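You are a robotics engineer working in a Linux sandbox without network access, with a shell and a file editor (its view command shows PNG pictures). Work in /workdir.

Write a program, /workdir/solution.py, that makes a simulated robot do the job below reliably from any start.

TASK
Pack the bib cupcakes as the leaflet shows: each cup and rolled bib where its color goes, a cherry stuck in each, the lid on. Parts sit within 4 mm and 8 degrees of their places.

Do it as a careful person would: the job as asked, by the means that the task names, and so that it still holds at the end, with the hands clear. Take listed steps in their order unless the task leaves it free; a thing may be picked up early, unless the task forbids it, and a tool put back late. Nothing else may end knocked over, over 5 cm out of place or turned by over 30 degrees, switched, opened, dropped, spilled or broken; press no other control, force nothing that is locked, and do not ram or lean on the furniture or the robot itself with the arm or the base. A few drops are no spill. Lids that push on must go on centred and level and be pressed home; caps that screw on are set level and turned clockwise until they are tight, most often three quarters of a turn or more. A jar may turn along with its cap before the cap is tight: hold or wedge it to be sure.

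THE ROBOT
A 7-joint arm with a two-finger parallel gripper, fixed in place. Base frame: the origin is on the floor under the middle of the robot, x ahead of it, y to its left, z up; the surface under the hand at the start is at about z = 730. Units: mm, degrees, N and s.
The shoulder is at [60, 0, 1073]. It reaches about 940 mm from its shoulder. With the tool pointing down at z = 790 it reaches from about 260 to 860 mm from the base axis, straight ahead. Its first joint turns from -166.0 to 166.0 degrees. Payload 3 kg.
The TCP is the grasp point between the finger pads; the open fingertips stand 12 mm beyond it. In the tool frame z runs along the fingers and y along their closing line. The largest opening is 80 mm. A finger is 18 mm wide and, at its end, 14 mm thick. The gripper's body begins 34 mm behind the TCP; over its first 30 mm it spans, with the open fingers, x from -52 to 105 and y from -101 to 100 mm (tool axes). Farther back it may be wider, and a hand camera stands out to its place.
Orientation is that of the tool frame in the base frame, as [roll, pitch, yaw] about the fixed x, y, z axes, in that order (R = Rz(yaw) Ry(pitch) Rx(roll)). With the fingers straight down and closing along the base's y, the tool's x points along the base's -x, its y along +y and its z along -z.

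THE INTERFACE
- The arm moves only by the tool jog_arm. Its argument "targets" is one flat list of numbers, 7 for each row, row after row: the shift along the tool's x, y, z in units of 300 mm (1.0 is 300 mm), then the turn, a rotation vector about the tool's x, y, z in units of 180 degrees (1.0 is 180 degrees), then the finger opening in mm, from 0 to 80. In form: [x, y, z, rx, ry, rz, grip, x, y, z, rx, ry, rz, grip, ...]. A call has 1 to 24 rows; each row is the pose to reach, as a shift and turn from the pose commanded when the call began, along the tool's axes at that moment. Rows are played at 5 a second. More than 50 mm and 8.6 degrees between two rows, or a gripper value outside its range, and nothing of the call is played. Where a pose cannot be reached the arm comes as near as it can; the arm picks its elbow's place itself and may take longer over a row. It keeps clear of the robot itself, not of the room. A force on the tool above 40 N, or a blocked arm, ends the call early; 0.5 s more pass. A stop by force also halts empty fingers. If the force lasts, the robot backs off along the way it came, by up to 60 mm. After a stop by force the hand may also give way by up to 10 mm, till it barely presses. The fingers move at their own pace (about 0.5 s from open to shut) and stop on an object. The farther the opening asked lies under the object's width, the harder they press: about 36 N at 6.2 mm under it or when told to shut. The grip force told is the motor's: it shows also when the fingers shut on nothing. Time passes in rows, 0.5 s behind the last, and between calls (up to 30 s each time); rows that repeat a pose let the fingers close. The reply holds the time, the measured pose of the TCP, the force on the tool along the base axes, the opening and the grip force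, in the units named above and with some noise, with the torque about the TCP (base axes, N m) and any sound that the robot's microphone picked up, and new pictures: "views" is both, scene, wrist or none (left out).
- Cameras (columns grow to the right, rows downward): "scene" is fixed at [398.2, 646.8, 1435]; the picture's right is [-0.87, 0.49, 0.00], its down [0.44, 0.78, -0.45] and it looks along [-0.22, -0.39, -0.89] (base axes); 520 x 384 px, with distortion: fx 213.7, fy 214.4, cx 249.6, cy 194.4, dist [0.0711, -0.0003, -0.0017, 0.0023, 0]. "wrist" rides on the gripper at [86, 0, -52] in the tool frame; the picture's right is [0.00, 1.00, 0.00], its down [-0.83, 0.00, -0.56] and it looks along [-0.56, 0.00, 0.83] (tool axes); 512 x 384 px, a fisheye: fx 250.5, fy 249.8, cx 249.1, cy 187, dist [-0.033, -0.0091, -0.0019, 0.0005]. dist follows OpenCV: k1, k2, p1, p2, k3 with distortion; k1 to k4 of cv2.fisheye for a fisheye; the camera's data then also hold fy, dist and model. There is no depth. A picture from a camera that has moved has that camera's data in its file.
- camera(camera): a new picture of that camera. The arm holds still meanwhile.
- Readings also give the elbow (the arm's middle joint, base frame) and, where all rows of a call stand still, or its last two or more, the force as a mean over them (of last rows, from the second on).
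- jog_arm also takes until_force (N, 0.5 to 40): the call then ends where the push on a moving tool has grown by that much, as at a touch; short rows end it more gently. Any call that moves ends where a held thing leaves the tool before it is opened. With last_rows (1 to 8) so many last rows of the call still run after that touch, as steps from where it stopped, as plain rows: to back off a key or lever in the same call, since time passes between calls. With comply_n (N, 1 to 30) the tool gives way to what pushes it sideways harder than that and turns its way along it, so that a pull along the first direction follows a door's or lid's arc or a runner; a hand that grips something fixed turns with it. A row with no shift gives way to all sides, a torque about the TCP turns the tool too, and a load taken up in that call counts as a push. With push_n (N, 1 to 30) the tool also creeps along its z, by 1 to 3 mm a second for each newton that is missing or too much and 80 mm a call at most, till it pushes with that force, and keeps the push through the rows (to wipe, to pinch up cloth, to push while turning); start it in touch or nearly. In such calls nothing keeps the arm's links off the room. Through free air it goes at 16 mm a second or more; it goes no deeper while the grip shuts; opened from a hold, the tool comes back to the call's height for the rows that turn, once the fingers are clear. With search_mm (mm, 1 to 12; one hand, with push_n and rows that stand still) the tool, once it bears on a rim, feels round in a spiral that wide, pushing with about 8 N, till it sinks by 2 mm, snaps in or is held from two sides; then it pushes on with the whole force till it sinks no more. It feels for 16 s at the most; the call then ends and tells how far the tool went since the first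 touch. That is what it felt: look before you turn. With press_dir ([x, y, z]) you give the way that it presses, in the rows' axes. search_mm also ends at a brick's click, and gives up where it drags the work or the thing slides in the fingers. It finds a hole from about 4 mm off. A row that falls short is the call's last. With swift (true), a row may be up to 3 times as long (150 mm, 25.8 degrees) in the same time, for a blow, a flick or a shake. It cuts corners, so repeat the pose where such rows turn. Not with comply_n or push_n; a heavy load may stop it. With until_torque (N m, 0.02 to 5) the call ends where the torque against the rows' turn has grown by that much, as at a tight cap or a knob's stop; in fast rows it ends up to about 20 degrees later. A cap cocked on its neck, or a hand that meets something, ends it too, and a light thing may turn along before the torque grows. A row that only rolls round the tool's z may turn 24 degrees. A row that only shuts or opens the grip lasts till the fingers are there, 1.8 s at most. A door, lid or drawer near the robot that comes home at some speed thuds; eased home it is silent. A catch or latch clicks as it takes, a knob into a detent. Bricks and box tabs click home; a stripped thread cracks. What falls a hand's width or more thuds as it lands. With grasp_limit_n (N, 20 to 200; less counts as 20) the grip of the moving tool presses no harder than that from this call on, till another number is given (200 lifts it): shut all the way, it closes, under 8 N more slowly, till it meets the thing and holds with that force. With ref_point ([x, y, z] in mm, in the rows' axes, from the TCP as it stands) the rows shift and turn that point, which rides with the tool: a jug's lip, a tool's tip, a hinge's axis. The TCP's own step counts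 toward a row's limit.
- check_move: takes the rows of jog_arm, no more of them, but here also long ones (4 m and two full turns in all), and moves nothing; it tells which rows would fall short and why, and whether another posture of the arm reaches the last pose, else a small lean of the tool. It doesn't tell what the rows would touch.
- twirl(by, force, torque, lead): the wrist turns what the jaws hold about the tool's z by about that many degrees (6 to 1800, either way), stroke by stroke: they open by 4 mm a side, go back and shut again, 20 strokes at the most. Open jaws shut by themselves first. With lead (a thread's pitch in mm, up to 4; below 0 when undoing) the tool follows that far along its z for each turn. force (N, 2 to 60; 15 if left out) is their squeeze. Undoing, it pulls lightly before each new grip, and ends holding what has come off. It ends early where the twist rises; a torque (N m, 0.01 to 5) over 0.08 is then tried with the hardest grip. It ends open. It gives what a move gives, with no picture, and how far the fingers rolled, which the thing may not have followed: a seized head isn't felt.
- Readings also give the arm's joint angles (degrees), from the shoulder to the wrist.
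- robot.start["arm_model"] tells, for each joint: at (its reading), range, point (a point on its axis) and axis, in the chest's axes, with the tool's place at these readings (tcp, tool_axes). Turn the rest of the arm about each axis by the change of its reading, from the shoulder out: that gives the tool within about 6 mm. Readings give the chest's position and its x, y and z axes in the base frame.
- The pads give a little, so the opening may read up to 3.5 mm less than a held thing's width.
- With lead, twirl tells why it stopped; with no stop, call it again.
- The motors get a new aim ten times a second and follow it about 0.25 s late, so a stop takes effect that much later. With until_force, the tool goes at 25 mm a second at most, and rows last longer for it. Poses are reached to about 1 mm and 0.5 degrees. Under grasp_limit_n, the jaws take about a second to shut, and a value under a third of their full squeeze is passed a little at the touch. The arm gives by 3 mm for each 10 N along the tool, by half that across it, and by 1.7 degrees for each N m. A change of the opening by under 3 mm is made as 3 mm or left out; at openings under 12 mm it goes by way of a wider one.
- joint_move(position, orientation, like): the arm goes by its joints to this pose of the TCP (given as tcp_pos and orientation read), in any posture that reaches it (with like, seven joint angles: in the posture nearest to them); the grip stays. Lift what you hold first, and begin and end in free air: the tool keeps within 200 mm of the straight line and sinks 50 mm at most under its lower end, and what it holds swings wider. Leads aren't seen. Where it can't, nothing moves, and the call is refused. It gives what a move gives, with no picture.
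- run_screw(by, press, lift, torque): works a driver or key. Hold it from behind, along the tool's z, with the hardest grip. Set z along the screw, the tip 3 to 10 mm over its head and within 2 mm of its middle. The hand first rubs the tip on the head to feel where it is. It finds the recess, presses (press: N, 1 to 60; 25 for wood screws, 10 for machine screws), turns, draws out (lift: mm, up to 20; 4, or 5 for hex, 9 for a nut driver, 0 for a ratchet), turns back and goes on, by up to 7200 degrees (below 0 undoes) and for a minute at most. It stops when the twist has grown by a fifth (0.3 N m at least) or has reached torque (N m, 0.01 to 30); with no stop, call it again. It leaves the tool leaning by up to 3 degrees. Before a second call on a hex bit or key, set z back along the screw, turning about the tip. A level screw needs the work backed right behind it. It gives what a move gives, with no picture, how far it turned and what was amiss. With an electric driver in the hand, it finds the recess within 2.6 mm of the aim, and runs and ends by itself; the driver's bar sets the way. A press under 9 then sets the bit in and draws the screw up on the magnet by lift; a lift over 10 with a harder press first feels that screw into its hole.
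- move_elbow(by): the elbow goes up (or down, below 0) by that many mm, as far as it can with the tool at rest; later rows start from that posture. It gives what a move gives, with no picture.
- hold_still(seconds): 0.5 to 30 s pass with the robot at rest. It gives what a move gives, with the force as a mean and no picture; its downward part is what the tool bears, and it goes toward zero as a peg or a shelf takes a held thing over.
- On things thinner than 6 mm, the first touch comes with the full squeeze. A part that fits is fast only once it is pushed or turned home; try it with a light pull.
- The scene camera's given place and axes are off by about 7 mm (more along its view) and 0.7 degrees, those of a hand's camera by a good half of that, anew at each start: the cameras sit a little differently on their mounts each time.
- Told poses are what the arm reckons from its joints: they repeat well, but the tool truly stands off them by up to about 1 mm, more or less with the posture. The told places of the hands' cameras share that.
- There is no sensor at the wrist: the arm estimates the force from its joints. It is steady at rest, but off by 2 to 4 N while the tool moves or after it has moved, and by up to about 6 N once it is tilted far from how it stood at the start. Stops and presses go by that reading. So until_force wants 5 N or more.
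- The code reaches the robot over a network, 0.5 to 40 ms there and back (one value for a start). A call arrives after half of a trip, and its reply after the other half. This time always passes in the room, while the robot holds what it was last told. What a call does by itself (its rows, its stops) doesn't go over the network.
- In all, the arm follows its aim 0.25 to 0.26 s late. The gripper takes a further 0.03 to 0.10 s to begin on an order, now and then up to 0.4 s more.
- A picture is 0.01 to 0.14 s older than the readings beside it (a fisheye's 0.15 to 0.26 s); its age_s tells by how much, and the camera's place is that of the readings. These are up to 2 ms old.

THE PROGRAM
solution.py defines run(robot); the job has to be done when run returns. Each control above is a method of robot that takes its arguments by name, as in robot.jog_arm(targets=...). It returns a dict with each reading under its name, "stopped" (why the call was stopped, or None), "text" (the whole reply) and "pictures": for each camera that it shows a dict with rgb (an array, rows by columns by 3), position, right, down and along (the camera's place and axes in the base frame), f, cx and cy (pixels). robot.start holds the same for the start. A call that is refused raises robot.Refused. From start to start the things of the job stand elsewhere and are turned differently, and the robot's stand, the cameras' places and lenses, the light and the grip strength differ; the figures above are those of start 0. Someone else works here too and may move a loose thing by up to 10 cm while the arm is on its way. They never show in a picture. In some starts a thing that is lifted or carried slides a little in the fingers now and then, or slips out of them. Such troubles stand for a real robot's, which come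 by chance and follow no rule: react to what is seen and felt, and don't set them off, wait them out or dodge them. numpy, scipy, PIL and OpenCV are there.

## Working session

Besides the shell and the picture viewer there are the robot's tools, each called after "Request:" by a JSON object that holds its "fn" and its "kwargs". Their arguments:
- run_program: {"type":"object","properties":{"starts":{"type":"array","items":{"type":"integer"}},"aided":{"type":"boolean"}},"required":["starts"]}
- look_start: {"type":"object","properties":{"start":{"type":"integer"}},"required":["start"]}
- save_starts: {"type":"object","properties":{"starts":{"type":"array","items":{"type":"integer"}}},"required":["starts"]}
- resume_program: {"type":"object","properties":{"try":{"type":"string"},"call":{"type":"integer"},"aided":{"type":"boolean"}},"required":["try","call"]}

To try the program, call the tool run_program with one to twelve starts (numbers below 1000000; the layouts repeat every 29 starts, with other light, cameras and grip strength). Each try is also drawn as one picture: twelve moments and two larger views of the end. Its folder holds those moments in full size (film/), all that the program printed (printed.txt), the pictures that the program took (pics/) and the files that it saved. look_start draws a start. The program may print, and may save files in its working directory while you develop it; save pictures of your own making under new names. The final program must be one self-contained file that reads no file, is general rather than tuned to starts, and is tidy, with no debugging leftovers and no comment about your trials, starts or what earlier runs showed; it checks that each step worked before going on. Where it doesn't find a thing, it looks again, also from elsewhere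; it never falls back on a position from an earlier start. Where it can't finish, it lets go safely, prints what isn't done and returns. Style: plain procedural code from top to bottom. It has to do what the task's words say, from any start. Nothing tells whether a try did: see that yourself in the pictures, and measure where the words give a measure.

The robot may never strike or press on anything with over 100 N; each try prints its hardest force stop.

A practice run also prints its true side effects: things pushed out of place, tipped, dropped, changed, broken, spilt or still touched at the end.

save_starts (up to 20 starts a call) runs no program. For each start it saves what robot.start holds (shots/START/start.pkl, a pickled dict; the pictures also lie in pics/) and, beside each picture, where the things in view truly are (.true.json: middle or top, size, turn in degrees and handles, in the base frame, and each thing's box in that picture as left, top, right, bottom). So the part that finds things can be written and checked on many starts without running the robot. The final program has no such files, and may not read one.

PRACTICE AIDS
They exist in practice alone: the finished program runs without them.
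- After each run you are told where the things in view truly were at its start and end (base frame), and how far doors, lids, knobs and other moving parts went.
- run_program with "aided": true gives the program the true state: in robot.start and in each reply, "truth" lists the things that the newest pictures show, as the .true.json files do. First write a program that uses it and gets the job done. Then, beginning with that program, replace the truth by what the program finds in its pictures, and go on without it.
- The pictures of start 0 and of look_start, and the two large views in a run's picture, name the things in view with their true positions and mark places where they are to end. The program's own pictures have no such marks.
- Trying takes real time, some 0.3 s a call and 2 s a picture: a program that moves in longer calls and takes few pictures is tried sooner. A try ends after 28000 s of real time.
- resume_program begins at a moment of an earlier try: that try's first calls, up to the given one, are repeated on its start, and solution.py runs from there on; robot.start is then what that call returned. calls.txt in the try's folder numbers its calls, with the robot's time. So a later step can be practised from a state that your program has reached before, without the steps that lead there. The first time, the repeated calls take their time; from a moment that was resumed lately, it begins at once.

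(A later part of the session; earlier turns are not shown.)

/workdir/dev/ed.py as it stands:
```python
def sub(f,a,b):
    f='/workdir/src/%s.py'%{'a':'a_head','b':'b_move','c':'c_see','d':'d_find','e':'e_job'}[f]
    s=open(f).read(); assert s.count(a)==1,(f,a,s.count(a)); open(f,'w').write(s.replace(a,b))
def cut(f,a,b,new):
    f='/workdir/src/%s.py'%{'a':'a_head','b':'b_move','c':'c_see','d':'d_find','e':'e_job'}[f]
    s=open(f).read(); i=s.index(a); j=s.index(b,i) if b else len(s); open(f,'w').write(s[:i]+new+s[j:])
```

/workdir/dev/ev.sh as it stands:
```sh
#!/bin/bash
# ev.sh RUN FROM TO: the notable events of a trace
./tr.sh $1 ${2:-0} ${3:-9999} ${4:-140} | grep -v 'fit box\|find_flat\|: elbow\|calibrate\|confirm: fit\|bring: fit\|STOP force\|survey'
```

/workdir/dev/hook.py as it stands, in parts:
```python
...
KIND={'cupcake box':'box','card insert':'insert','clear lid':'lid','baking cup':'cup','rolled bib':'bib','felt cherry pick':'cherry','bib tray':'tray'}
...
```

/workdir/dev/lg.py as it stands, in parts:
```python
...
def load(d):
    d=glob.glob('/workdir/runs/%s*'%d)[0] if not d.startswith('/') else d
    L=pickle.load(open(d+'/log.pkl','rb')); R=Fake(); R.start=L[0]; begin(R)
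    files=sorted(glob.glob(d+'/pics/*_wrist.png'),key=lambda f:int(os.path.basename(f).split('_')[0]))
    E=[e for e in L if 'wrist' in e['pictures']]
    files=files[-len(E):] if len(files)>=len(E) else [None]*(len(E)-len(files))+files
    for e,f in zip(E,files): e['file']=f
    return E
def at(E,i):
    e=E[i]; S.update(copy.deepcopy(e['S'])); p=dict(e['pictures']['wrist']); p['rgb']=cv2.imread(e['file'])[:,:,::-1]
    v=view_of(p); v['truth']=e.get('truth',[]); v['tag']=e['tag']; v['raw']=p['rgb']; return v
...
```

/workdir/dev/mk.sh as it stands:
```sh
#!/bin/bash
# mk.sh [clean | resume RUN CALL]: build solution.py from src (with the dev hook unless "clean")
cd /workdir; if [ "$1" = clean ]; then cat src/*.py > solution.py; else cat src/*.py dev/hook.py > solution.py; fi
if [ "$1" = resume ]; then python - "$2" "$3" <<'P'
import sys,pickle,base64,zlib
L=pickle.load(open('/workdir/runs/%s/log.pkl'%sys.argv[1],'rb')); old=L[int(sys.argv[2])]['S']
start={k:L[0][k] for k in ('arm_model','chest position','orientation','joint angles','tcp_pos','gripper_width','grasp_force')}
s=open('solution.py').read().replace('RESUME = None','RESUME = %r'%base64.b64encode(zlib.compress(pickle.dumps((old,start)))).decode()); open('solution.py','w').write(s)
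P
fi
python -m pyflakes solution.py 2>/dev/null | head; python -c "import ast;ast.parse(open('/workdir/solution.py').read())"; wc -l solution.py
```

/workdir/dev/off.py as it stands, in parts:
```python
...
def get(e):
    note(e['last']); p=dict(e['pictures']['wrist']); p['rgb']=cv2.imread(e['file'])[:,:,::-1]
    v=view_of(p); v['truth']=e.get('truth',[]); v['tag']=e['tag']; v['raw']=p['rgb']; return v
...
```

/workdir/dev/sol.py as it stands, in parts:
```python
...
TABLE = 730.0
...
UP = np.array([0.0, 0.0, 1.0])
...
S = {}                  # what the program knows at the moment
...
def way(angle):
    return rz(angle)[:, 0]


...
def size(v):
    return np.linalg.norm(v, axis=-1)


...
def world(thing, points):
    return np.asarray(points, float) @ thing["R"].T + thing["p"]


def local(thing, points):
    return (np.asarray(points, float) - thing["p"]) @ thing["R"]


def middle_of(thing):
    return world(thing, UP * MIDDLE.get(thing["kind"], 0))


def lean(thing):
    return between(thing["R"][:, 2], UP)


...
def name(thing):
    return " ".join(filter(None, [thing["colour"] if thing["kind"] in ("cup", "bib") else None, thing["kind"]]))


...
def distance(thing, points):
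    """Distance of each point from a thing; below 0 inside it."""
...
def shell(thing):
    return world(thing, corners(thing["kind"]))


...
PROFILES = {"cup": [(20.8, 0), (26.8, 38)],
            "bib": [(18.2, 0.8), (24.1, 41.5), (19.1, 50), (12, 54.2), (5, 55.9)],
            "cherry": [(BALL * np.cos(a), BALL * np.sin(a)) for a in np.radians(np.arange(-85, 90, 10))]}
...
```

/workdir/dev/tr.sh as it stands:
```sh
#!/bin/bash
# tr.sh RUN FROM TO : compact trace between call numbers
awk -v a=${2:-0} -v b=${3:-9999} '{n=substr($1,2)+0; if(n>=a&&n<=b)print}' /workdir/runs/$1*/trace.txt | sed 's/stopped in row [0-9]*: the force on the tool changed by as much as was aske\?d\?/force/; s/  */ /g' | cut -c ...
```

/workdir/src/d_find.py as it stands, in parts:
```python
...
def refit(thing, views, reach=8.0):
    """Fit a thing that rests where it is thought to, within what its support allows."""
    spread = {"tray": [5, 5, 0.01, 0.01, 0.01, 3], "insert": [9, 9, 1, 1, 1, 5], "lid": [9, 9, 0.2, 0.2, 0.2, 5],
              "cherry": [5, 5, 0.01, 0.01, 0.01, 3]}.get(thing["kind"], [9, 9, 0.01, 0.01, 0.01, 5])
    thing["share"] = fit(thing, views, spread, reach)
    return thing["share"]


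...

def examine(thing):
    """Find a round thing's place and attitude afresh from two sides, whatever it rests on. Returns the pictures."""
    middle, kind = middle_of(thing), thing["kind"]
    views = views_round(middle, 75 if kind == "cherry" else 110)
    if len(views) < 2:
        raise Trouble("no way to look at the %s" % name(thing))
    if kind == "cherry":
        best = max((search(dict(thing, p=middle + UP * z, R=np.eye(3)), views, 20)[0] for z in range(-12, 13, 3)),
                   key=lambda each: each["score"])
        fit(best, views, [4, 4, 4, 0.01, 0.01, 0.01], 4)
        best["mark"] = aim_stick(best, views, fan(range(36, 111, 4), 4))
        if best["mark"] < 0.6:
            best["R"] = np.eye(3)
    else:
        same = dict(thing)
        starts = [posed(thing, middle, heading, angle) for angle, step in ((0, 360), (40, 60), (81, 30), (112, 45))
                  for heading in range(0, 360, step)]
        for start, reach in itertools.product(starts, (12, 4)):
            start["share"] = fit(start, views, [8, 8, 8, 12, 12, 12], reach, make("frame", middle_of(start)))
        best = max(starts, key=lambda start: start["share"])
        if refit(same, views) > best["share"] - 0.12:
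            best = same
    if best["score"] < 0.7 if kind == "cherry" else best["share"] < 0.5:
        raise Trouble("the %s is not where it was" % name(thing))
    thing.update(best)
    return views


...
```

Request:
{"fn": "run_program", "kwargs": {"starts": [1011,1012,1013,1014], "aided": true}}

```text
start 1011: the program ran to its end; ended at 1715 s after 763 calls; force stops 0; side effects: none; picture: runs/041_start1011/film.png
truly, at the start (base frame, mm): cupcake box middle [484.0, 499.0, 748.0], turned -157.0 degrees; card insert middle [214.0, 606.0, 759.0], turned -48.0 degrees; clear lid middle [357.0, 735.0, 783.0], turned -48.0 degrees; baking cup middle [535.0, 238.0, 754.0], turned -46.0 degrees; rolled bib middle [745.0, 302.0, 763.0], turned 62.0 degrees; felt cherry pick middle [816.0, 268.0, 741.0], turned -20.0 degrees; baking cup middle [646.0, 93.0, 754.0], turned 161.0 degrees; rolled bib middle [602.0, 304.0, 763.0], turned 24.0 degrees; felt cherry pick middle [767.0, 388.0, 757.0], turned -46.0 degrees; baking cup middle [660.0, 244.0, 754.0], turned -46.0 degrees; rolled bib middle [605.0, 195.0, 763.0], turned 69.0 degrees; felt cherry pick middle [807.0, 346.0, 757.0], turned -46.0 degrees; baking cup middle [666.0, 348.0, 754.0], turned -31.0 degrees; rolled bib middle [706.0, 150.0, 763.0], turned -24.0 degrees; felt cherry pick middle [711.0, 398.0, 741.0], turned 58.0 degrees; bib tray middle [689.0, 273.0, 739.0], turned -46.0 degrees
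truly, at the end (base frame, mm): cupcake box middle [484.0, 498.0, 748.0], turned -157.0 degrees; card insert middle [483.0, 499.0, 758.0], turned -157.0 degrees; clear lid middle [357.0, 735.0, 783.0], turned -48.0 degrees; baking cup middle [536.0, 478.0, 753.0], turned -57.0 degrees; rolled bib middle [745.0, 302.0, 763.0], turned 62.0 degrees; felt cherry pick middle [816.0, 268.0, 741.0], turned -20.0 degrees; baking cup middle [487.0, 334.0, 749.0], turned -15.0 degrees; rolled bib middle [602.0, 304.0, 763.0], turned 24.0 degrees; felt cherry pick middle [767.0, 388.0, 757.0], turned -46.0 degrees; baking cup middle [505.0, 552.0, 753.0], turned -40.0 degrees; rolled bib middle [605.0, 195.0, 763.0], turned 69.0 degrees; felt cherry pick middle [807.0, 346.0, 757.0], turned -46.0 degrees; baking cup middle [430.0, 520.0, 753.0], turned -26.0 degrees; rolled bib middle [706.0, 150.0, 763.0], turned -24.0 degrees; felt cherry pick middle [711.0, 398.0, 741.0], turned 58.0 degrees; lid tray middle [287.0, 672.0, 736.0], turned -48.0 degrees
Trouble: the arm stopped: test drop.
Trouble: the arm stopped: test drop.
Trouble: no way to take the brown cup.
Trouble: the arm stopped: test drop.
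Trouble: no way to take the white cup.
Trouble: no way to take the brown cup.
Trouble: no way to take the brown cup.
Trouble: no way to take the white cup.
Trouble: no way to take the white cup.
Trouble: no way to take the brown cup.
Trouble: no way to take the brown cup.
Trouble: the white cup is not where it was.
Trouble: no way to take the white cup.
Trouble: the brown cup is not where it was.
Trouble: no brown cup was found.
Trouble: no way to take the white cup.
Trouble: no way to take the white cup.
Trouble: the brown cup is not where it was.
Trouble: no way to take the brown cup.
Trouble: no way to take the white cup.
Trouble: no way to take the white cup.
Trouble: the brown cup is not where it was.
Trouble: no way to take the brown cup.
Trouble: no way to take the white cup.
Trouble: no way to take the white cup.
Trouble: no way to take the white cup.
Trouble: no way to take the white cup.
Trouble: the white cup is not where it was.
Trouble: no way to take the white cup.
Trouble: no way to take the white cup.
Trouble: no way to take the white cup.
Trouble: the white cup is not where it was.
Trouble: no way to take the white cup.
Trouble: the white cup is not where it was.
Trouble: no way to take the brown cup.
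Trouble: no brown cup was found.
Not done: the brown cup at (40.5, 40.5) in the box.
Not done: the green bib at (-40.5, -40.5) in the box.
Not done: the blue bib at (40.5, -40.5) in the box.
Not done: the pink bib at (-40.5, 40.5) in the box.
Not done: the yellow bib at (40.5, 40.5) in the box.
Not done: the cherry at (-40.5, -40.5) in the box.
Not done: the cherry at (40.5, -40.5) in the box.
Not done: the cherry at (-40.5, 40.5) in the box.
Not done: the cherry at (40.5, 40.5) in the box.
Not done: the lid at (0, 0) in the box.

start 1012: the program ran to its end; ended at 782 s after 398 calls; force stops 0; side effects: none; picture: runs/041_start1012/film.png
truly, at the start (base frame, mm): cupcake box middle [374.0, 534.0, 748.0], turned 52.0 degrees; card insert middle [110.0, 704.0, 759.0], turned -50.0 degrees; clear lid middle [259.0, 827.0, 783.0], turned -50.0 degrees; baking cup middle [430.0, 325.0, 754.0], turned -45.0 degrees; rolled bib middle [680.0, 311.0, 763.0], turned 137.0 degrees; felt cherry pick middle [598.0, 371.0, 741.0], turned 69.0 degrees; baking cup middle [504.0, 259.0, 754.0], turned -35.0 degrees; rolled bib middle [482.0, 409.0, 763.0], turned -22.0 degrees; felt cherry pick middle [659.0, 481.0, 757.0], turned -45.0 degrees; baking cup middle [556.0, 334.0, 754.0], turned -45.0 degrees; rolled bib middle [620.0, 273.0, 763.0], turned -162.0 degrees; felt cherry pick middle [701.0, 440.0, 757.0], turned -45.0 degrees; baking cup middle [586.0, 458.0, 754.0], turned -3.0 degrees; rolled bib middle [665.0, 396.0, 763.0], turned 176.0 degrees; felt cherry pick middle [742.0, 399.0, 757.0], turned -45.0 degrees; bib tray middle [584.0, 363.0, 739.0], turned -45.0 degrees
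truly, at the end (base frame, mm): cupcake box middle [374.0, 534.0, 748.0], turned 52.0 degrees; card insert middle [373.0, 533.0, 758.0], turned -128.0 degrees; clear lid middle [374.0, 533.0, 800.0], turned -38.0 degrees; baking cup middle [429.0, 540.0, 753.0], turned -39.0 degrees; rolled bib middle [316.0, 527.0, 765.0], turned 147.0 degrees; felt cherry pick middle [366.0, 590.0, 791.0], turned -143.0 degrees; baking cup middle [366.0, 590.0, 753.0], turned -90.0 degrees; rolled bib middle [365.0, 589.0, 765.0], turned -28.0 degrees; felt cherry pick middle [316.0, 527.0, 791.0], turned -37.0 degrees; baking cup middle [380.0, 474.0, 753.0], turned 7.0 degrees; rolled bib middle [380.0, 475.0, 765.0], turned -156.0 degrees; felt cherry pick middle [430.0, 540.0, 791.0], turned -36.0 degrees; baking cup middle [317.0, 526.0, 753.0], turned -94.0 degrees; rolled bib middle [429.0, 540.0, 765.0], turned 106.0 degrees; felt cherry pick middle [380.0, 476.0, 791.0], turned -29.0 degrees; bib tray middle [584.0, 363.0, 739.0], turned -45.0 degrees
Trouble: the arm stopped: test drop.
Trouble: the arm stopped: test drop.
Trouble: the white cup is not where it was.
Trouble: the arm stopped: test drop.
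Trouble: the arm stopped: test drop.
Trouble: the arm stopped: test drop.
The box is packed.

start 1013: the program ran to its end; ended at 1917 s after 866 calls; force stops 0; side effects: none; picture: runs/041_start1013/film.png
truly, at the start (base frame, mm): cupcake box middle [479.0, 521.0, 748.0], turned -137.0 degrees; card insert middle [249.0, 641.0, 759.0], turned -42.0 degrees; clear lid middle [378.0, 785.0, 783.0], turned -42.0 degrees; baking cup middle [542.0, 306.0, 754.0], turned -45.0 degrees; rolled bib middle [757.0, 366.0, 763.0], turned 135.0 degrees; baking cup middle [660.0, 189.0, 754.0], turned -45.0 degrees; rolled bib middle [605.0, 357.0, 763.0], turned -78.0 degrees; felt cherry pick middle [790.0, 306.0, 741.0], turned -99.0 degrees; baking cup middle [668.0, 314.0, 754.0], turned -45.0 degrees; rolled bib middle [612.0, 256.0, 763.0], turned -162.0 degrees; felt cherry pick middle [779.0, 425.0, 741.0], turned -22.0 degrees; baking cup middle [686.0, 455.0, 754.0], turned -85.0 degrees; rolled bib middle [721.0, 240.0, 763.0], turned -37.0 degrees; felt cherry pick middle [835.0, 406.0, 741.0], turned 120.0 degrees; bib tray middle [697.0, 343.0, 739.0], turned -45.0 degrees
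truly, at the end (base frame, mm): cupcake box middle [479.0, 523.0, 748.0], turned -138.0 degrees; card insert middle [479.0, 522.0, 758.0], turned 42.0 degrees; clear lid middle [478.0, 524.0, 800.0], turned -48.0 degrees; baking cup middle [537.0, 520.0, 753.0], turned -87.0 degrees; rolled bib middle [536.0, 520.0, 765.0], turned 132.0 degrees; baking cup middle [482.0, 578.0, 753.0], turned -65.0 degrees; rolled bib middle [476.0, 466.0, 765.0], turned -78.0 degrees; felt cherry pick middle [421.0, 523.0, 791.0], turned -93.0 degrees; baking cup middle [476.0, 466.0, 753.0], turned -62.0 degrees; rolled bib middle [483.0, 578.0, 765.0], turned -168.0 degrees; felt cherry pick middle [536.0, 521.0, 791.0], turned 12.0 degrees; baking cup middle [421.0, 523.0, 753.0], turned -70.0 degrees; rolled bib middle [421.0, 523.0, 765.0], turned -42.0 degrees; felt cherry pick middle [476.0, 466.0, 791.0], turned -166.0 degrees; lid tray middle [315.0, 715.0, 736.0], turned -42.0 degrees; bib tray middle [696.0, 344.0, 739.0], turned -45.0 degrees
Trouble: the arm stopped: test drop.
Trouble: the arm stopped: test drop.
Trouble: the arm stopped: test drop.
Trouble: no way to take the white cup.
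Trouble: no way to take the white cup.
Trouble: no way to take the white cup.
Trouble: no way to take the white cup.
Trouble: no way to take the white cup.
Trouble: no way to take the white cup.
Trouble: no way to take the white cup.
Trouble: no way to take the white cup.
Trouble: no way to take the white cup.
Trouble: no way to take the white cup.
Trouble: no way to take the white cup.
Trouble: no way to take the white cup.
Trouble: the white cup is not where it was.
Trouble: no way to take the white cup.
Trouble: no way to take the white cup.
Trouble: no way to take the white cup.
Trouble: the cherry has slipped out of the hand.
Trouble: the cherry was too far out.
Trouble: the arm stopped: test drop.
The box is packed.

start 1014: the program ran to its end; ended at 792 s after 395 calls; force stops 0; side effects: none; picture: runs/041_start1014/film.png
truly, at the start (base frame, mm): cupcake box middle [485.0, 597.0, 748.0], turned -135.0 degrees; card insert middle [139.0, 717.0, 757.0], turned 64.0 degrees; clear lid middle [332.0, 841.0, 783.0], turned -45.0 degrees; baking cup middle [517.0, 330.0, 754.0], turned -46.0 degrees; rolled bib middle [694.0, 383.0, 763.0], turned 54.0 degrees; felt cherry pick middle [729.0, 322.0, 741.0], turned -126.0 degrees; baking cup middle [633.0, 211.0, 754.0], turned -46.0 degrees; rolled bib middle [584.0, 395.0, 763.0], turned 24.0 degrees; felt cherry pick middle [690.0, 288.0, 741.0], turned -89.0 degrees; baking cup middle [642.0, 336.0, 754.0], turned -46.0 degrees; rolled bib middle [580.0, 296.0, 763.0], turned 129.0 degrees; felt cherry pick middle [743.0, 423.0, 741.0], turned 116.0 degrees; baking cup middle [651.0, 461.0, 754.0], turned -46.0 degrees; rolled bib middle [799.0, 341.0, 763.0], turned -81.0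 degrees; felt cherry pick middle [830.0, 397.0, 757.0], turned -46.0 degrees
truly, at the end (base frame, mm): cupcake box middle [485.0, 596.0, 748.0], turned -135.0 degrees; card insert middle [486.0, 596.0, 758.0], turned 45.0 degrees; clear lid middle [486.0, 596.0, 800.0], turned 45.0 degrees; baking cup middle [429.0, 596.0, 753.0], turned -91.0 degrees; rolled bib middle [542.0, 596.0, 765.0], turned 62.0 degrees; felt cherry pick middle [542.0, 597.0, 791.0], turned -135.0 degrees; baking cup middle [485.0, 653.0, 753.0], turned -44.0 degrees; rolled bib middle [485.0, 539.0, 765.0], turned 25.0 degrees; felt cherry pick middle [428.0, 594.0, 791.0], turned -156.0 degrees; baking cup middle [486.0, 539.0, 753.0], turned -14.0 degrees; rolled bib middle [484.0, 652.0, 765.0], turned 161.0 degrees; felt cherry pick middle [486.0, 539.0, 791.0], turned 90.0 degrees; baking cup middle [543.0, 597.0, 753.0], turned -45.0 degrees; rolled bib middle [428.0, 595.0, 765.0], turned -76.0 degrees; felt cherry pick middle [485.0, 652.0, 791.0], turned -60.0 degrees; bib tray middle [671.0, 365.0, 739.0], turned -46.0 degrees
Trouble: the arm stopped: test drop.
Trouble: the arm stopped: test drop.
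Trouble: the arm stopped: test drop.
Trouble: the arm stopped: test drop.
Trouble: the arm stopped: test drop.
The box is packed.
```

```bash
cd /workdir/dev; ./ev.sh 041_start1011 1 420 150 | grep 'DROP\|examine\|TROUBLE\|took\|tray \[' | cut -c1-150 | sed -n 3,45p; echo; ./ev.sh 041_start1013 1 560 150 | grep 'DROP\|examine\|took' | sed -n 3,36p
```

```text
c35 p13 bring: TROUBLE the arm stopped: test drop
c51 p17 : took insert pose [293. 530. 866. 158. -14. -3.] w 2.0 j [ 59. 22. 10. 122. -31. 36. -65.]
c63 p20 : tray [('green bib', 0.96), ('blue bib', 0.8), ('pink bib', 0.91), ('yellow bib', 0.92), ('brown cup', 0.92), ('brown cup', 0.84), ('white cu
c70 p21 : took brown cup pose [654. 66. 858. 16. -0. 10.] w 3.5 j [ 6. 27. -1. 115. 15. 42. -23.]
c70 p21 bring: DROP brown cup 0.42
c71 p21 bring: TROUBLE the arm stopped: test drop
c77 p23 : tray [('green bib', 0.78), ('blue bib', 0.83), ('pink bib', 0.84), ('yellow bib', 0.8), ('brown cup', 0.89), ('brown cup*', 0.63), ('white c
c81 p25 : examine brown cup [472. 345.1 759.1] err [-2.2 0.4 -1.5] lean 127.9/180 {'score': 0.51, 'share': 0.54}
c81 p25 lay_out/take: TROUBLE no way to take the brown cup
c88 p28 : tray [('green bib', 0.75), ('blue bib', 0.85), ('pink bib', 0.82), ('yellow bib', 0.83), ('brown cup', 0.89), ('brown cup*', 0.63), ('white 
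c95 p29 : took white cup pose [561. 237. 857. 88. 0. 10.] w 2.7 j [ 16. 23. 8. 120. 1. 46. -65.]
c95 p29 bring: DROP white cup 0.41
c96 p29 bring: TROUBLE the arm stopped: test drop
c107 p33 find_near: examine white cup [540.2 551.1 738. ] err [ 41.9 160.6 -35.8] lean 83.2/30 {'score': 0.93, 'share': 0.67}
c111 p35 : examine white cup [543.1 553.7 738. ] err [ 44.5 164.5 -35.8] lean 83.2/30 {'score': 0.93, 'share': 0.58}
c111 p35 lay_out/take: TROUBLE no way to take the white cup
c119 p38 : tray [('green bib', 0.74), ('blue bib', 0.83), ('pink bib', 0.87), ('yellow bib', 0.8), ('brown cup', 0.84), ('brown cup*', 0.58), ('white 
c126 p39 : took brown cup pose [634. 244. 858. 92. 0. -9.] w 3.1 j [ 14. 28. 9. 118. -16. 27. -56.]
c139 p43 : tray [('green bib', 0.78), ('blue bib', 0.89), ('pink bib', 0.8), ('yellow bib', 0.82), ('brown cup*', 0.57), ('white cup', 0.62), ('white 
c143 p45 : examine brown cup [471.2 342.5 759.1] at [471.2 342.5 759.1] lean 127 {'score': 0.44, 'share': 0.54}
c143 p45 lay_out/take: TROUBLE no way to take the brown cup
c148 p47 : tray [('green bib', 0.85), ('blue bib', 0.82), ('pink bib', 0.88), ('yellow bib', 0.83), ('brown cup*', 0.54), ('white cup', 0.57), ('white
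c152 p49 : examine brown cup [471.1 342.7 758.6] at [471.1 342.7 758.6] lean 126 {'score': 0.46, 'share': 0.56}
c152 p49 lay_out/take: TROUBLE no way to take the brown cup
c164 p54 find_near/examine: TROUBLE the white cup is not where it was
c168 p56 find_near: examine white cup [546.3 493.3 736.5] at [546.3 493.3 736.5] lean 78 {'score': 1.02, 'share': 0.71}
c172 p58 : examine white cup [546.3 493.1 736.5] at [546.3 493.1 736.5] lean 78 {'score': 1.02, 'share': 0.71}
c172 p58 lay_out/take: TROUBLE no way to take the white cup
c187 p65 find_near: examine white cup [436.2 503.3 730.9] at [436.2 503.3 730.9] lean 86 {'score': 0.92, 'share': 0.54}
c191 p67 : examine white cup [415.2 529.8 739.5] at [415.2 529.8 739.5] lean 116 {'score': 0.92, 'share': 0.8}
c191 p67 lay_out/take: TROUBLE no way to take the white cup
c199 p70 : tray [('green bib', 0.79), ('blue bib', 0.86), ('pink bib', 0.81), ('yellow bib', 0.8), ('brown cup*', 0.49), ('white cup', 0.61), ('white 
c203 p72 : examine brown cup [470.8 342.3 758.4] at [470.8 342.3 758.4] lean 126 {'score': 0.43, 'share': 0.55}
c203 p72 lay_out/take: TROUBLE no way to take the brown cup
c216 p77 : tray [('green bib', 0.82), ('blue bib', 0.85), ('pink bib', 0.78), ('yellow bib', 0.86), ('brown cup*', 0.49), ('white cup', 0.58), ('white
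c220 p79 : examine brown cup [470.9 342. 758.6] at [470.9 342. 758.6] lean 126 {'score': 0.42, 'share': 0.57}
c220 p79 lay_out/take: TROUBLE no way to take the brown cup
c227 p82 : tray [('green bib', 0.75), ('blue bib', 0.79), ('pink bib', 0.85), ('yellow bib', 0.82), ('brown cup*', 0.53), ('white cup', 0.58), ('white
c231 p84 examine: TROUBLE the white cup is not where it was
c236 p86 : tray [('green bib', 0.78), ('blue bib', 0.8), ('pink bib', 0.75), ('yellow bib', 0.75), ('brown cup*', 0.59), ('white cup', 0.55), ('white 
c246 p90 find_fallen/find_near: examine white cup [567.3 477. 737.8] at [567.3 477. 737.8] lean 74 {'score': 1.04, 'share': 0.59}
c250 p92 : examine white cup [576.6 483.6 738.7] at [576.6 483.6 738.7] lean 93 {'score': 1.04, 'share': 0.69}
c250 p92 lay_out/take: TROUBLE no way to take the white cup

c66 p20 : took brown cup pose [673. 166. 857. 31. 0. 9.] w 3.1 j [ 10. 32. 3. 106. 10. 45. -26.]
c66 p20 bring: DROP brown cup 0.25
c78 p22 : took brown cup pose [604. 280. 857. 0. -0. 9.] w 3.4 j [ 25. 27. 1. 116. 14. 33. 14.]
c96 p26 : took white cup pose [529. 328. 858. 31. -0. -10.] w 3.1 j [ 40. 23. -3. 122. -14. 37. 17.]
c96 p26 bring: DROP white cup 0.28
c107 p30 find_near: examine white cup [420. 515.9 761.3] err [-60.6 -51.9 -6.1] lean 139.1/0 {'score': 1.02, 'share': 0.81}
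c111 p32 : examine white cup [419.8 515.1 761.3] err [-59.9 -52.9 -6.1] lean 139.1/0 {'score': 1.02, 'share': 0.95}
c125 p36 : took brown cup pose [643. 312. 857. 90. 0. -10.] w 2.8 j [ 24. 32. 4. 109. -13. 31. -52.]
c143 p42 find_near: examine white cup [546. 517.5 753.4] err [ 50.3 -54.4 -11.2] lean 127.7/0 {'score': 1.0, 'share': 0.9}
c147 p44 : examine white cup [546.4 516.2 753.4] err [ 51.1 -55.1 -11.2] lean 127.7/0 {'score': 1.0, 'share': 0.83}
c162 p51 find_near/examine: TROUBLE the white cup is not where it was
c166 p53 find_near/examine: TROUBLE the white cup is not where it was
c170 p55 find_near/examine: TROUBLE the white cup is not where it was
c184 p61 find_fallen/find_near: examine white cup [388.6 528.7 745.3] err [-71.3 54.5 -7.7] lean 89.8/0 {'score': 1.04, 'share': 0.54}
c188 p63 : examine white cup [385.7 530.2 742.3] err [-72.9 59.5 -9.8] lean 87.3/0 {'score': 1.04, 'share': 0.66}
c204 p70 find_fallen/find_near: examine white cup [529.5 531.3 740. ] err [ 62.9 -58. -11.2] lean 84.4/0 {'score': 1.01, 'share': 0.58}
c208 p72 : examine white cup [571.3 525.4 737.7] err [ 77.2 51.1 -16.4] lean 93.2/0 {'score': 1.01, 'share': 0.7}
c223 p78 find_fallen/find_near: examine white cup [385.7 529.5 750.8] err [-78.8 -52.6 -6.1] lean 101.7/0 {'score': 1.07, 'share': 0.53}
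c227 p80 : examine white cup [382.2 531.4 748.8] err [-82.3 -52.2 -6.2] lean 96.1/0 {'score': 1.07, 'share': 0.6}
c244 p88 find_near: examine white cup [522.3 530.3 740.7] err [ 55.2 -58.2 -18.4] lean 108.6/0 {'score': 1.07, 'share': 0.66}
c248 p90 : examine white cup [524.6 533.8 740.7] err [ 57.6 -54.4 -18.4] lean 108.6/0 {'score': 1.07, 'share': 0.63}
c257 p94 find_near/examine: TROUBLE the white cup is not where it was
c261 p96 find_near: examine white cup [545.5 510.8 759.8] err [ 51.9 -59.2 -5.4] lean 130.0/0 {'score': 0.89, 'share': 0.57}
c265 p98 : examine white cup [544.9 511.1 759.8] err [ 51.4 -58.9 -5.4] lean 130.0/0 {'score': 0.89, 'share': 0.5}
c276 p103 find_near: examine white cup [419.7 541.8 738. ] err [-54.1 57.9 -9.6] lean 73.7/0 {'score': 0.97, 'share': 0.62}
c280 p105 : examine white cup [446.7 521.6 731.2] err [-49. 55.5 -18.6] lean 80.4/0 {'score': 0.97, 'share': 0.62}
c295 p112 find_near: examine white cup [569.1 522.4 739.3] err [ 67.9 -60.4 -8.8] lean 75.3/0 {'score': 0.97, 'share': 0.52}
c299 p114 : examine white cup [535.9 533.8 741.2] err [ 68.8 51.6 -12.5] lean 92.0/0 {'score': 0.97, 'share': 0.63}
c311 p119 : examine white cup [686.8 454.4 735. ] err [ 0.8 -0.6 0. ] lean 0.0/0 {'score': 0.95, 'share': 0.7}
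c318 p120 : took white cup pose [684. 428. 858. -6. 0. 9.] w 3.1 j [33. 49. 0. 78. 9. 47. 34.]
c346 p130 find_fallen/find_near: examine white cup [534.8 524.6 755.6] err [67.9 47.4 -9.1] lean 128.0/0 {'score': 0.81, 'share': 0.74}
c350 p132 : examine white cup [534.8 524.3 755.6] err [67.8 47.1 -9.1] lean 128.0/0 {'score': 0.81, 'share': 0.76}
c360 p136 find_near: examine white cup [571.7 516. 746.5] err [75.8 48.7 -5.9] lean 88.2/0 {'score': 0.88, 'share': 0.56}
c364 p138 : examine white cup [536.8 525.9 751.1] err [ 70.3 47.7 -11.9] lean 121.8/0 {'score': 0.88, 'share': 0.83}
```

```bash
cd /workdir/dev; cat > e42.py <<'E'
from ed import *
sub('d','''def examine(thing):''','''def clashes(thing):
    """Whether a cup or bib, placed so, would reach into the table, the walls of the box or the plate of the insert."""
    points = shell(thing)
    off_holes = size(abs(local(S["insert"], points)[:, :2]) - 40.5) > 30
    return (distance(S["insert"], points)[off_holes] < -3).any() or distance(S["box"], points).min() < -2.5 \\
        or points[:, 2].min() < TABLE - 5


def examine(thing):''')
sub('d','''        best = max(starts, key=lambda start: start["share"])
        if refit(same, views) > best["share"] - 0.12:
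            best = same
''','''        refit(same, views)
        for start in starts + [same]:
            start["share"] *= not clashes(start)
        best = max(starts + [same], key=lambda start: start["share"] + 0.12 * (start is same))
''')
E
python e42.py; cat > q43.py <<'E'
from lg import *
import multiprocessing as mp
def one(d):
    out=[]
    try: E=load(d)
    except Exception as e: return out
    i=1
    while i<len(E)-1 and len(out)<14:
        if E[i]['tag'].endswith('examine') and E[i+1]['tag']==E[i]['tag'] and E[i]['file']:
            vs=[at(E,i),at(E,i+1)]; aim=world(vs[1]['tool'],[0,0,110])
            T=[t for t in S['things'] if t['kind'] in('cup','bib') and size(middle_of(t)-aim)<6]
            if T:
                sol.views_round=lambda *a:vs; r=[]
                for use in (0,1):
                    t=dict(T[-1]); sol.clashes=CL if use else (lambda t:False)
                    try: sol.examine(t)
                    except Trouble: r.append('none'); continue
                    X=[x for x in vs[0]['truth']+vs[1]['truth'] if KIND.get(x['name'])==t['kind']]
                    x=min(X,key=lambda x:size(middle_of(t)-x['centre'])) if X else None
                    r.append('%.2f lean %.0f '%(t['share'],lean(t))+('err %.0f/%d'%(size(middle_of(t)-x['centre']),x['tilt']) if x else ''))
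                out.append('%s p%d %s: %s -> %s'%(d[-13:],i,name(t),r[0],r[1] if r[1]!=r[0] else 'same'))
            i+=2
        else: i+=1
    return out
CL=sol.clashes
ds=[d for d in sorted(glob.glob('/workdir/runs/04[01]*')+glob.glob('/workdir/runs/039*100[24]')+glob.glob('/workdir/runs/03[4-7]*')) if os.path.exists(d+'/log.pkl')]
with mp.Pool(2) as P:
    for o in P.imap(one,ds):
        for l in o: print(l,flush=True)
E
timeout 560 python q43.py > q43.out; grep -c same q43.out; grep -v same q43.out; echo; grep same q43.out | awk '{for(i=1;i<=NF;i++) if($i=="err"){split($(i+1),a,"/"); if(a[1]>4) print}}'
```

```text
133
/034_start220 p85 yellow bib: 0.93 lean 86  -> 0.86 lean 54 
/034_start221 p70 pink bib: 0.93 lean 77  -> 0.90 lean 64 
/034_start222 p55 green bib: 0.95 lean 77  -> 0.82 lean 75 
/034_start224 p53 green bib: 0.94 lean 82  -> 0.87 lean 68 
/034_start224 p71 blue bib: 1.00 lean 80  -> 0.92 lean 73 
/034_start224 p85 pink bib: 0.95 lean 75  -> 0.91 lean 85 
/034_start224 p115 green bib: 0.81 lean 73  -> 0.75 lean 69 
/034_start224 p129 green bib: 0.77 lean 81  -> 0.76 lean 77 
/034_start224 p211 green bib: 0.91 lean 80  -> 0.70 lean 63 
/034_start226 p61 green bib: 0.94 lean 88  -> 0.92 lean 80 
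/034_start226 p79 pink bib: 0.98 lean 83  -> none
/034_start226 p93 yellow bib: 0.97 lean 81  -> 0.85 lean 102 
/034_start227 p54 green bib: 0.97 lean 65  -> 0.91 lean 75 
/034_start227 p63 blue bib: 0.91 lean 80  -> 0.89 lean 51 
/034_start227 p72 pink bib: 0.89 lean 85  -> 0.80 lean 115 
/034_start228 p93 blue bib: 0.98 lean 76  -> 0.96 lean 71 
/034_start228 p122 yellow bib: 0.89 lean 76  -> 0.72 lean 94 
/034_start229 p72 pink bib: 1.00 lean 86  -> 0.96 lean 108 
/034_start229 p81 yellow bib: 0.96 lean 88  -> 0.83 lean 95 
/034_start230 p55 green bib: 0.91 lean 83  -> 0.87 lean 84 
/034_start230 p64 blue bib: 0.88 lean 72  -> 0.88 lean 94 
/034_start230 p78 pink bib: 0.83 lean 54  -> 0.67 lean 83 
/034_start231 p57 green bib: 0.92 lean 106  -> 0.81 lean 99 
/034_start231 p66 blue bib: 0.89 lean 61  -> 0.87 lean 86 
/034_start231 p75 pink bib: 1.00 lean 78  -> 0.93 lean 78 
/036_start232 p54 green bib: 0.91 lean 79  -> 0.86 lean 89 
/036_start233 p103 yellow bib: 1.00 lean 87  -> 0.93 lean 82 
/036_start235 p60 blue bib: 0.88 lean 82  -> 0.70 lean 54 
/036_start237 p60 green bib: 0.97 lean 85  -> 0.94 lean 71 
/036_start237 p80 blue bib: 0.92 lean 86  -> 0.90 lean 86 
/036_start237 p108 yellow bib: 0.93 lean 83  -> 0.93 lean 81 
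/036_start238 p56 green bib: 0.93 lean 78  -> 0.91 lean 93 
/036_start238 p83 yellow bib: 1.00 lean 107  -> 0.92 lean 54 
/036_start239 p77 pink bib: 0.93 lean 80  -> 0.88 lean 79 
/036_start240 p54 green bib: 0.82 lean 79  -> 0.76 lean 71 
/036_start240 p63 blue bib: 0.97 lean 85  -> 0.94 lean 78 
/036_start240 p72 pink bib: 0.92 lean 82  -> 0.80 lean 114 
/036_start240 p86 yellow bib: 1.00 lean 113  -> 0.84 lean 80 
/036_start242 p79 pink bib: 0.92 lean 70  -> 0.80 lean 70 
/036_start242 p101 yellow bib: 0.93 lean 88  -> 0.74 lean 69 
/036_start243 p51 green bib: 1.00 lean 111  -> 0.89 lean 97 
/037_start244 p78 green bib: 0.96 lean 87  -> 0.93 lean 81 
/037_start244 p101 pink bib: 0.98 lean 91  -> 0.94 lean 69 
/037_start245 p84 yellow bib: 0.92 lean 81  -> 0.80 lean 74 
/037_start246 p54 green bib: 0.92 lean 84  -> 0.83 lean 73 
/037_start246 p68 blue bib: 0.94 lean 84  -> 0.88 lean 76 
/037_start247 p64 blue bib: 0.93 lean 75  -> 0.80 lean 115 
/037_start247 p73 pink bib: 0.90 lean 84  -> 0.71 lean 76 
/037_start247 p82 yellow bib: 0.90 lean 80  -> 0.76 lean 75 
/037_start248 p66 blue bib: 0.85 lean 82  -> 0.84 lean 112 
/037_start248 p80 pink bib: 1.00 lean 86  -> 0.85 lean 90 
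/037_start248 p89 yellow bib: 0.95 lean 79  -> 0.94 lean 80 
/037_start249 p64 blue bib: 0.85 lean 82  -> 0.84 lean 86 
/037_start249 p73 pink bib: 0.88 lean 79  -> 0.86 lean 81 
/037_start249 p87 yellow bib: 0.97 lean 93  -> 0.84 lean 92 
/037_start252 p60 blue bib: 0.92 lean 77  -> 0.79 lean 76 
/037_start254 p63 blue bib: 0.93 lean 79  -> 0.87 lean 78 
/037_start254 p88 yellow bib: 0.84 lean 81  -> 0.83 lean 82 
/037_start255 p62 green bib: 0.86 lean 86  -> 0.71 lean 54 
/037_start255 p94 yellow bib: 0.95 lean 72  -> 0.90 lean 116 
039_start1004 p62 yellow bib: 0.53 lean 34 err 6/0 -> 0.53 lean 83 err 17/0
039_start1004 p78 yellow bib: 0.71 lean 5 err 3/0 -> 0.63 lean 104 err 8/0
040_start1002 p49 pink bib: 0.94 lean 81 err 1/81 -> 0.93 lean 81 err 1/81
040_start1002 p80 green bib: 0.93 lean 78 err 17/0 -> 0.86 lean 73 err 9/0
040_start1002 p119 pink bib: 0.92 lean 77 err 3/0 -> 0.86 lean 53 err 5/0
040_start1002 p133 yellow bib: 0.91 lean 74 err 2/0 -> 0.81 lean 71 err 12/0
040_start1004 p86 green bib: 0.86 lean 76 err 7/0 -> 0.82 lean 94 err 16/0
040_start1004 p105 blue bib: 0.87 lean 81 err 6/0 -> 0.83 lean 72 err 14/0
040_start1004 p133 yellow bib: 0.97 lean 82 err 14/0 -> 0.88 lean 81 err 13/0
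040_start1007 p64 yellow bib: 0.69 lean 125 err 8/0 -> 0.56 lean 135 err 14/0
040_start1007 p66 yellow bib: 0.77 lean 145 err 8/0 -> 0.72 lean 5 err 3/0
040_start1007 p71 yellow bib: 0.75 lean 145 err 8/0 -> 0.58 lean 124 err 13/0
040_start1007 p73 yellow bib: 0.76 lean 145 err 9/0 -> 0.70 lean 4 err 3/0
040_start1007 p112 blue bib: 0.95 lean 79 err 4/0 -> 0.91 lean 97 err 14/0
040_start1007 p126 pink bib: 0.94 lean 75 err 13/0 -> 0.93 lean 80 err 12/0
040_start1008 p57 yellow bib: 0.83 lean 82 err 1/81 -> 0.51 lean 84 err 3/81
040_start1008 p78 green bib: 0.95 lean 75 err 5/0 -> 0.62 lean 61 err 29/0
040_start1008 p106 pink bib: 0.90 lean 75 err 3/0 -> 0.69 lean 57 err 7/0

039_start1004 p67 yellow bib: 0.56 lean 149 err 21/0 -> same
039_start1004 p69 yellow bib: 0.58 lean 149 err 21/0 -> same
039_start1004 p148 pink bib: 0.84 lean 85 err 13/0 -> same
040_start1002 p100 blue bib: 0.96 lean 83 err 24/0 -> same
040_start1007 p94 green bib: 0.96 lean 75 err 6/0 -> same
040_start1009 p76 green bib: 0.96 lean 84 err 20/0 -> same
```

```bash
cd /workdir/dev; sed -i "s/if t\['kind'\] in('cup','bib') and/if t['kind'] in('cup','bib') and not t.get('packed') and/" q43.py; timeout 570 python q43.py > q43.out; grep -c same q43.out; grep -v same q43.out; echo; grep same q43.out | awk '{for(i=1;i<=NF;i++) if($i=="err"){split($(i+1),a,"/"); if(a[1]>4) print}}'
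```

```text
56
039_start1004 p62 yellow bib: 0.53 lean 34 err 6/0 -> 0.53 lean 83 err 17/0
039_start1004 p78 yellow bib: 0.71 lean 5 err 3/0 -> 0.63 lean 104 err 8/0
040_start1002 p49 pink bib: 0.94 lean 81 err 1/81 -> 0.93 lean 81 err 1/81
040_start1007 p64 yellow bib: 0.69 lean 125 err 8/0 -> 0.56 lean 135 err 14/0
040_start1007 p66 yellow bib: 0.77 lean 145 err 8/0 -> 0.72 lean 5 err 3/0
040_start1007 p71 yellow bib: 0.75 lean 145 err 8/0 -> 0.58 lean 124 err 13/0
040_start1007 p73 yellow bib: 0.76 lean 145 err 9/0 -> 0.70 lean 4 err 3/0
040_start1008 p57 yellow bib: 0.83 lean 82 err 1/81 -> 0.51 lean 84 err 3/81
040_start1010 p54 yellow bib: 0.58 lean 113 err 10/50 -> 0.56 lean 99 err 14/50
040_start1010 p56 yellow bib: none -> 0.56 lean 118 err 2/50
040_start1010 p61 yellow bib: 0.65 lean 63 err 6/50 -> none
040_start1010 p63 yellow bib: 0.55 lean 63 err 7/50 -> 0.57 lean 118 err 2/50
040_start1010 p81 yellow bib: 0.65 lean 78 err 10/50 -> 0.55 lean 118 err 4/50
040_start1010 p83 yellow bib: 0.60 lean 78 err 10/50 -> 0.61 lean 121 err 6/50
040_start1010 p92 yellow bib: 0.65 lean 78 err 10/50 -> 0.54 lean 118 err 5/50
040_start1010 p94 yellow bib: 0.59 lean 78 err 10/50 -> 0.52 lean 76 err 5/50
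040_start1010 p102 yellow bib: 0.66 lean 80 err 9/50 -> 0.65 lean 120 err 6/50
040_start1010 p104 yellow bib: 0.61 lean 80 err 9/50 -> 0.65 lean 82 err 10/50
041_start1011 p24 brown cup: 0.54 lean 128 err 3/180 -> none
041_start1011 p32 white cup: 0.67 lean 83 err 170/30 -> none
041_start1011 p34 white cup: 0.58 lean 83 err 174/30 -> none
041_start1011 p44 brown cup: 0.54 lean 127  -> none
041_start1011 p48 brown cup: 0.56 lean 126  -> none
041_start1011 p55 white cup: 0.71 lean 78  -> none
041_start1011 p57 white cup: 0.71 lean 78  -> none
041_start1011 p64 white cup: 0.54 lean 86  -> none
041_start1011 p66 white cup: 0.80 lean 116  -> none
041_start1011 p71 brown cup: 0.55 lean 126  -> none
041_start1011 p78 brown cup: 0.57 lean 126  -> none
041_start1011 p89 white cup: 0.59 lean 74  -> none
041_start1013 p29 white cup: 0.81 lean 139 err 80/0 -> none
041_start1013 p31 white cup: 0.95 lean 139 err 80/0 -> none
041_start1013 p41 white cup: 0.90 lean 128 err 75/0 -> none
041_start1013 p43 white cup: 0.83 lean 128 err 76/0 -> none
041_start1013 p60 white cup: 0.54 lean 90 err 90/0 -> none
041_start1013 p62 white cup: 0.66 lean 87 err 95/0 -> none
041_start1013 p69 white cup: 0.58 lean 84 err 86/0 -> none
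041_start1013 p71 white cup: 0.70 lean 93 err 94/0 -> none
041_start1013 p77 white cup: 0.53 lean 102 err 95/0 -> none
041_start1013 p79 white cup: 0.60 lean 96 err 98/0 -> none
041_start1013 p87 white cup: 0.66 lean 109 err 82/0 -> none

039_start1004 p67 yellow bib: 0.56 lean 149 err 21/0 -> same
039_start1004 p69 yellow bib: 0.58 lean 149 err 21/0 -> same
040_start1010 p70 yellow bib: 0.65 lean 122 err 5/50 -> same
040_start1010 p72 yellow bib: 0.62 lean 122 err 5/50 -> same
040_start1010 p109 yellow bib: 0.64 lean 122 err 5/50 -> same
```

```bash
cd /workdir/dev; cat > e43.py <<'E'
from ed import *
sub('d','''    points = shell(thing)
    off_holes''','''    points = world(thing, [way(angle) * r + UP * z for r, z in PROFILES[thing["kind"]] for angle in range(0, 360, 20)])
    off_holes''')
E
python e43.py; sed -i 's/ and len(out)<14/ and len(out)<12/' q43.py; timeout 570 python q43.py > q43.out; grep -c same q43.out; grep -v same q43.out; echo; grep same q43.out | awk '{for(i=1;i<=NF;i++) if($i=="err"){split($(i+1),a,"/"); if(a[1]>4) print}}'
```

```text
62
039_start1004 p62 yellow bib: 0.53 lean 34 err 6/0 -> 0.53 lean 83 err 17/0
040_start1007 p64 yellow bib: 0.69 lean 125 err 8/0 -> 0.61 lean 78 err 4/0
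040_start1007 p66 yellow bib: 0.77 lean 145 err 8/0 -> 0.72 lean 5 err 3/0
040_start1007 p71 yellow bib: 0.75 lean 145 err 8/0 -> 0.61 lean 90 err 7/0
040_start1007 p73 yellow bib: 0.76 lean 145 err 9/0 -> 0.70 lean 4 err 3/0
040_start1010 p54 yellow bib: 0.58 lean 113 err 10/50 -> 0.54 lean 88 err 14/50
040_start1010 p56 yellow bib: none -> 0.56 lean 118 err 2/50
041_start1011 p24 brown cup: 0.54 lean 128 err 3/180 -> none
041_start1011 p32 white cup: 0.67 lean 83 err 170/30 -> none
041_start1011 p34 white cup: 0.58 lean 83 err 174/30 -> none
041_start1011 p44 brown cup: 0.54 lean 127  -> none
041_start1011 p48 brown cup: 0.56 lean 126  -> none
041_start1011 p55 white cup: 0.71 lean 78  -> none
041_start1011 p57 white cup: 0.71 lean 78  -> none
041_start1011 p64 white cup: 0.54 lean 86  -> none
041_start1011 p66 white cup: 0.80 lean 116  -> none
041_start1011 p71 brown cup: 0.55 lean 126  -> none
041_start1011 p78 brown cup: 0.57 lean 126  -> none
041_start1013 p29 white cup: 0.81 lean 139 err 80/0 -> none
041_start1013 p31 white cup: 0.95 lean 139 err 80/0 -> none
041_start1013 p41 white cup: 0.90 lean 128 err 75/0 -> none
041_start1013 p43 white cup: 0.83 lean 128 err 76/0 -> none
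041_start1013 p60 white cup: 0.54 lean 90 err 90/0 -> none
041_start1013 p62 white cup: 0.66 lean 87 err 95/0 -> none
041_start1013 p69 white cup: 0.58 lean 84 err 86/0 -> none
041_start1013 p71 white cup: 0.70 lean 93 err 94/0 -> none
041_start1013 p77 white cup: 0.53 lean 102 err 95/0 -> none

039_start1004 p67 yellow bib: 0.56 lean 149 err 21/0 -> same
039_start1004 p69 yellow bib: 0.58 lean 149 err 21/0 -> same
040_start1010 p61 yellow bib: 0.65 lean 63 err 6/50 -> same
040_start1010 p63 yellow bib: 0.55 lean 63 err 7/50 -> same
040_start1010 p70 yellow bib: 0.65 lean 122 err 5/50 -> same
040_start1010 p72 yellow bib: 0.62 lean 122 err 5/50 -> same
040_start1010 p81 yellow bib: 0.65 lean 78 err 10/50 -> same
040_start1010 p83 yellow bib: 0.60 lean 78 err 10/50 -> same
040_start1010 p92 yellow bib: 0.65 lean 78 err 10/50 -> same
040_start1010 p94 yellow bib: 0.59 lean 78 err 10/50 -> same
040_start1010 p102 yellow bib: 0.66 lean 80 err 9/50 -> same
```

```bash
cd /workdir; dev/mk.sh clean; python - <<'E'
import ast,re
s=open('/workdir/solution.py').read(); t=ast.parse(s)
names=[n.name for n in t.body if isinstance(n,(ast.FunctionDef,ast.ClassDef))]+[x.id for n in t.body if isinstance(n,ast.Assign) for x in n.targets]
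print('unused',[n for n in names if len(re.findall(r'\b%s\b'%n,s))<2])
print('dupes',[n for n in set(names) if names.count(n)>1])
L=s.split('\n'); print('longest',sorted(map(len,L))[-12:], sum(len(l)>125 for l in L))
for f in t.body:
    if isinstance(f,ast.FunctionDef):
        used={n.id for n in ast.walk(f) if isinstance(n,ast.Name) and isinstance(n.ctx,ast.Load)}
        un=[a.arg for a in f.args.args if a.arg not in used]+[n.id for n in ast.walk(f) if isinstance(n,ast.Name) and isinstance(n.ctx,ast.Store) and n.id not in used and n.id!='_']
        if un: print(f.name,un)
E
grep -n 'truth\|open(\|pickle\|debug\|TODO\|print(' solution.py; grep -n '#' solution.py | cut -c1-170; awk 'length>125{print FILENAME":"FNR": "length}' src/*.py
```

```text
1904 solution.py
unused ['ray']
dupes []
longest [124, 124, 125, 125, 125, 125, 125, 126, 127, 128, 129, 131] 5
1856:        print("Trouble: %s." % trouble)
1902:        print("Not done: the %s at %s in the box." % (name({"kind": kind, "colour": colour}), place))
1904:        print("The box is packed.")
15:# The leaflet's plan, seen from the heart on the box: place in the box (x right, y back), cup, bib.
24:BOX_FLOOR = 4.0         # heights above the foot of the box
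27:PLATE = 20.0            # top of the insert's plate above its foot
28:BALL = 8.8              # radius of a cherry
29:STICK = 34.3            # from the middle of the ball to the tip of the stick
30:TIPS = 12.3             # from the TCP to the ends of the fingers
31:CAMERA = (86, 0, -52)   # about where the hand's camera rides, in the tool frame
32:HOLDERS = [(x, 135.5) for x in (-87, -29, 29, 87)]      # the cherries' blocks on the tray
34:MIDDLE = {"insert": 24, "lid": 48, "cup": 19, "bib": 28, "cherry": 0}       # above the thing's place
39:S = {}                  # what the program knows at the moment
46:# ---------------------------------------------------------------- geometry
155:# ---------------------------------------------------------------- the arm and the room it needs
157:# Least room to the joints' limits, least bend of the elbow and of the wrist: from easy postures to tight ones.
216:# The solids of each kind: middle and half sizes of a block, or middle, radius and half height of a cylinder.
313:# ---------------------------------------------------------------- moving
403:# ---------------------------------------------------------------- pictures
405:# Colours against the white table, as log(red / green) and log(blue / green): the pale and the strong end of each,
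406:# the spread round that line, and the range of log brightness.
486:    time.sleep(0.4)     # pictures come late: this one is to show the arm at rest
519:# ---------------------------------------------------------------- fitting the edges of a thing
577:        return [funnel]     # its outline lies too near the rim of its cup
705:# ---------------------------------------------------------------- searching for things
775:# ---------------------------------------------------------------- reading the pictures
900:# ---------------------------------------------------------------- looking round
1238:# ---------------------------------------------------------------- taking and setting down
1240:# For each kind: tilts of the hand and openings to take it with, grip force, widths that show it is held, how far it
1241:# may sit off along and about the tool's axes, opening that lets it go, how far over its seat it is looked at, how far
1242:# it may be left to sink by itself, and the step between the turns in which it may sit.
1255:# Tilts of the hand for a thing that lies on its side: to set it upright, and only to lay it elsewhere.
1258:BACK = 62.0             # how far before a grip the hand stops to look
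1281:            astride = tilt > 0 if back else tilt < 0        # the fingertips then stand on both sides of the stick
1383:        across = view["tool"]["R"][:, 1]        # gripped beside its hole, the stick would bind
1502:    box = dict(S["box"])        # what shows through the lid is too vague to go by
1562:# ---------------------------------------------------------------- things that lie on their side
1637:# ---------------------------------------------------------------- things that are too far out
1692:# ---------------------------------------------------------------- the steps of the leaflet
1738:    if thing["kind"] in ("cup", "cherry"):      # beside its hole, it would stand high or lean
src/b_move.py:110: 127
src/c_see.py:330: 129
src/d_find.py:54: 131
src/d_find.py:112: 128
src/e_job.py:133: 126
```

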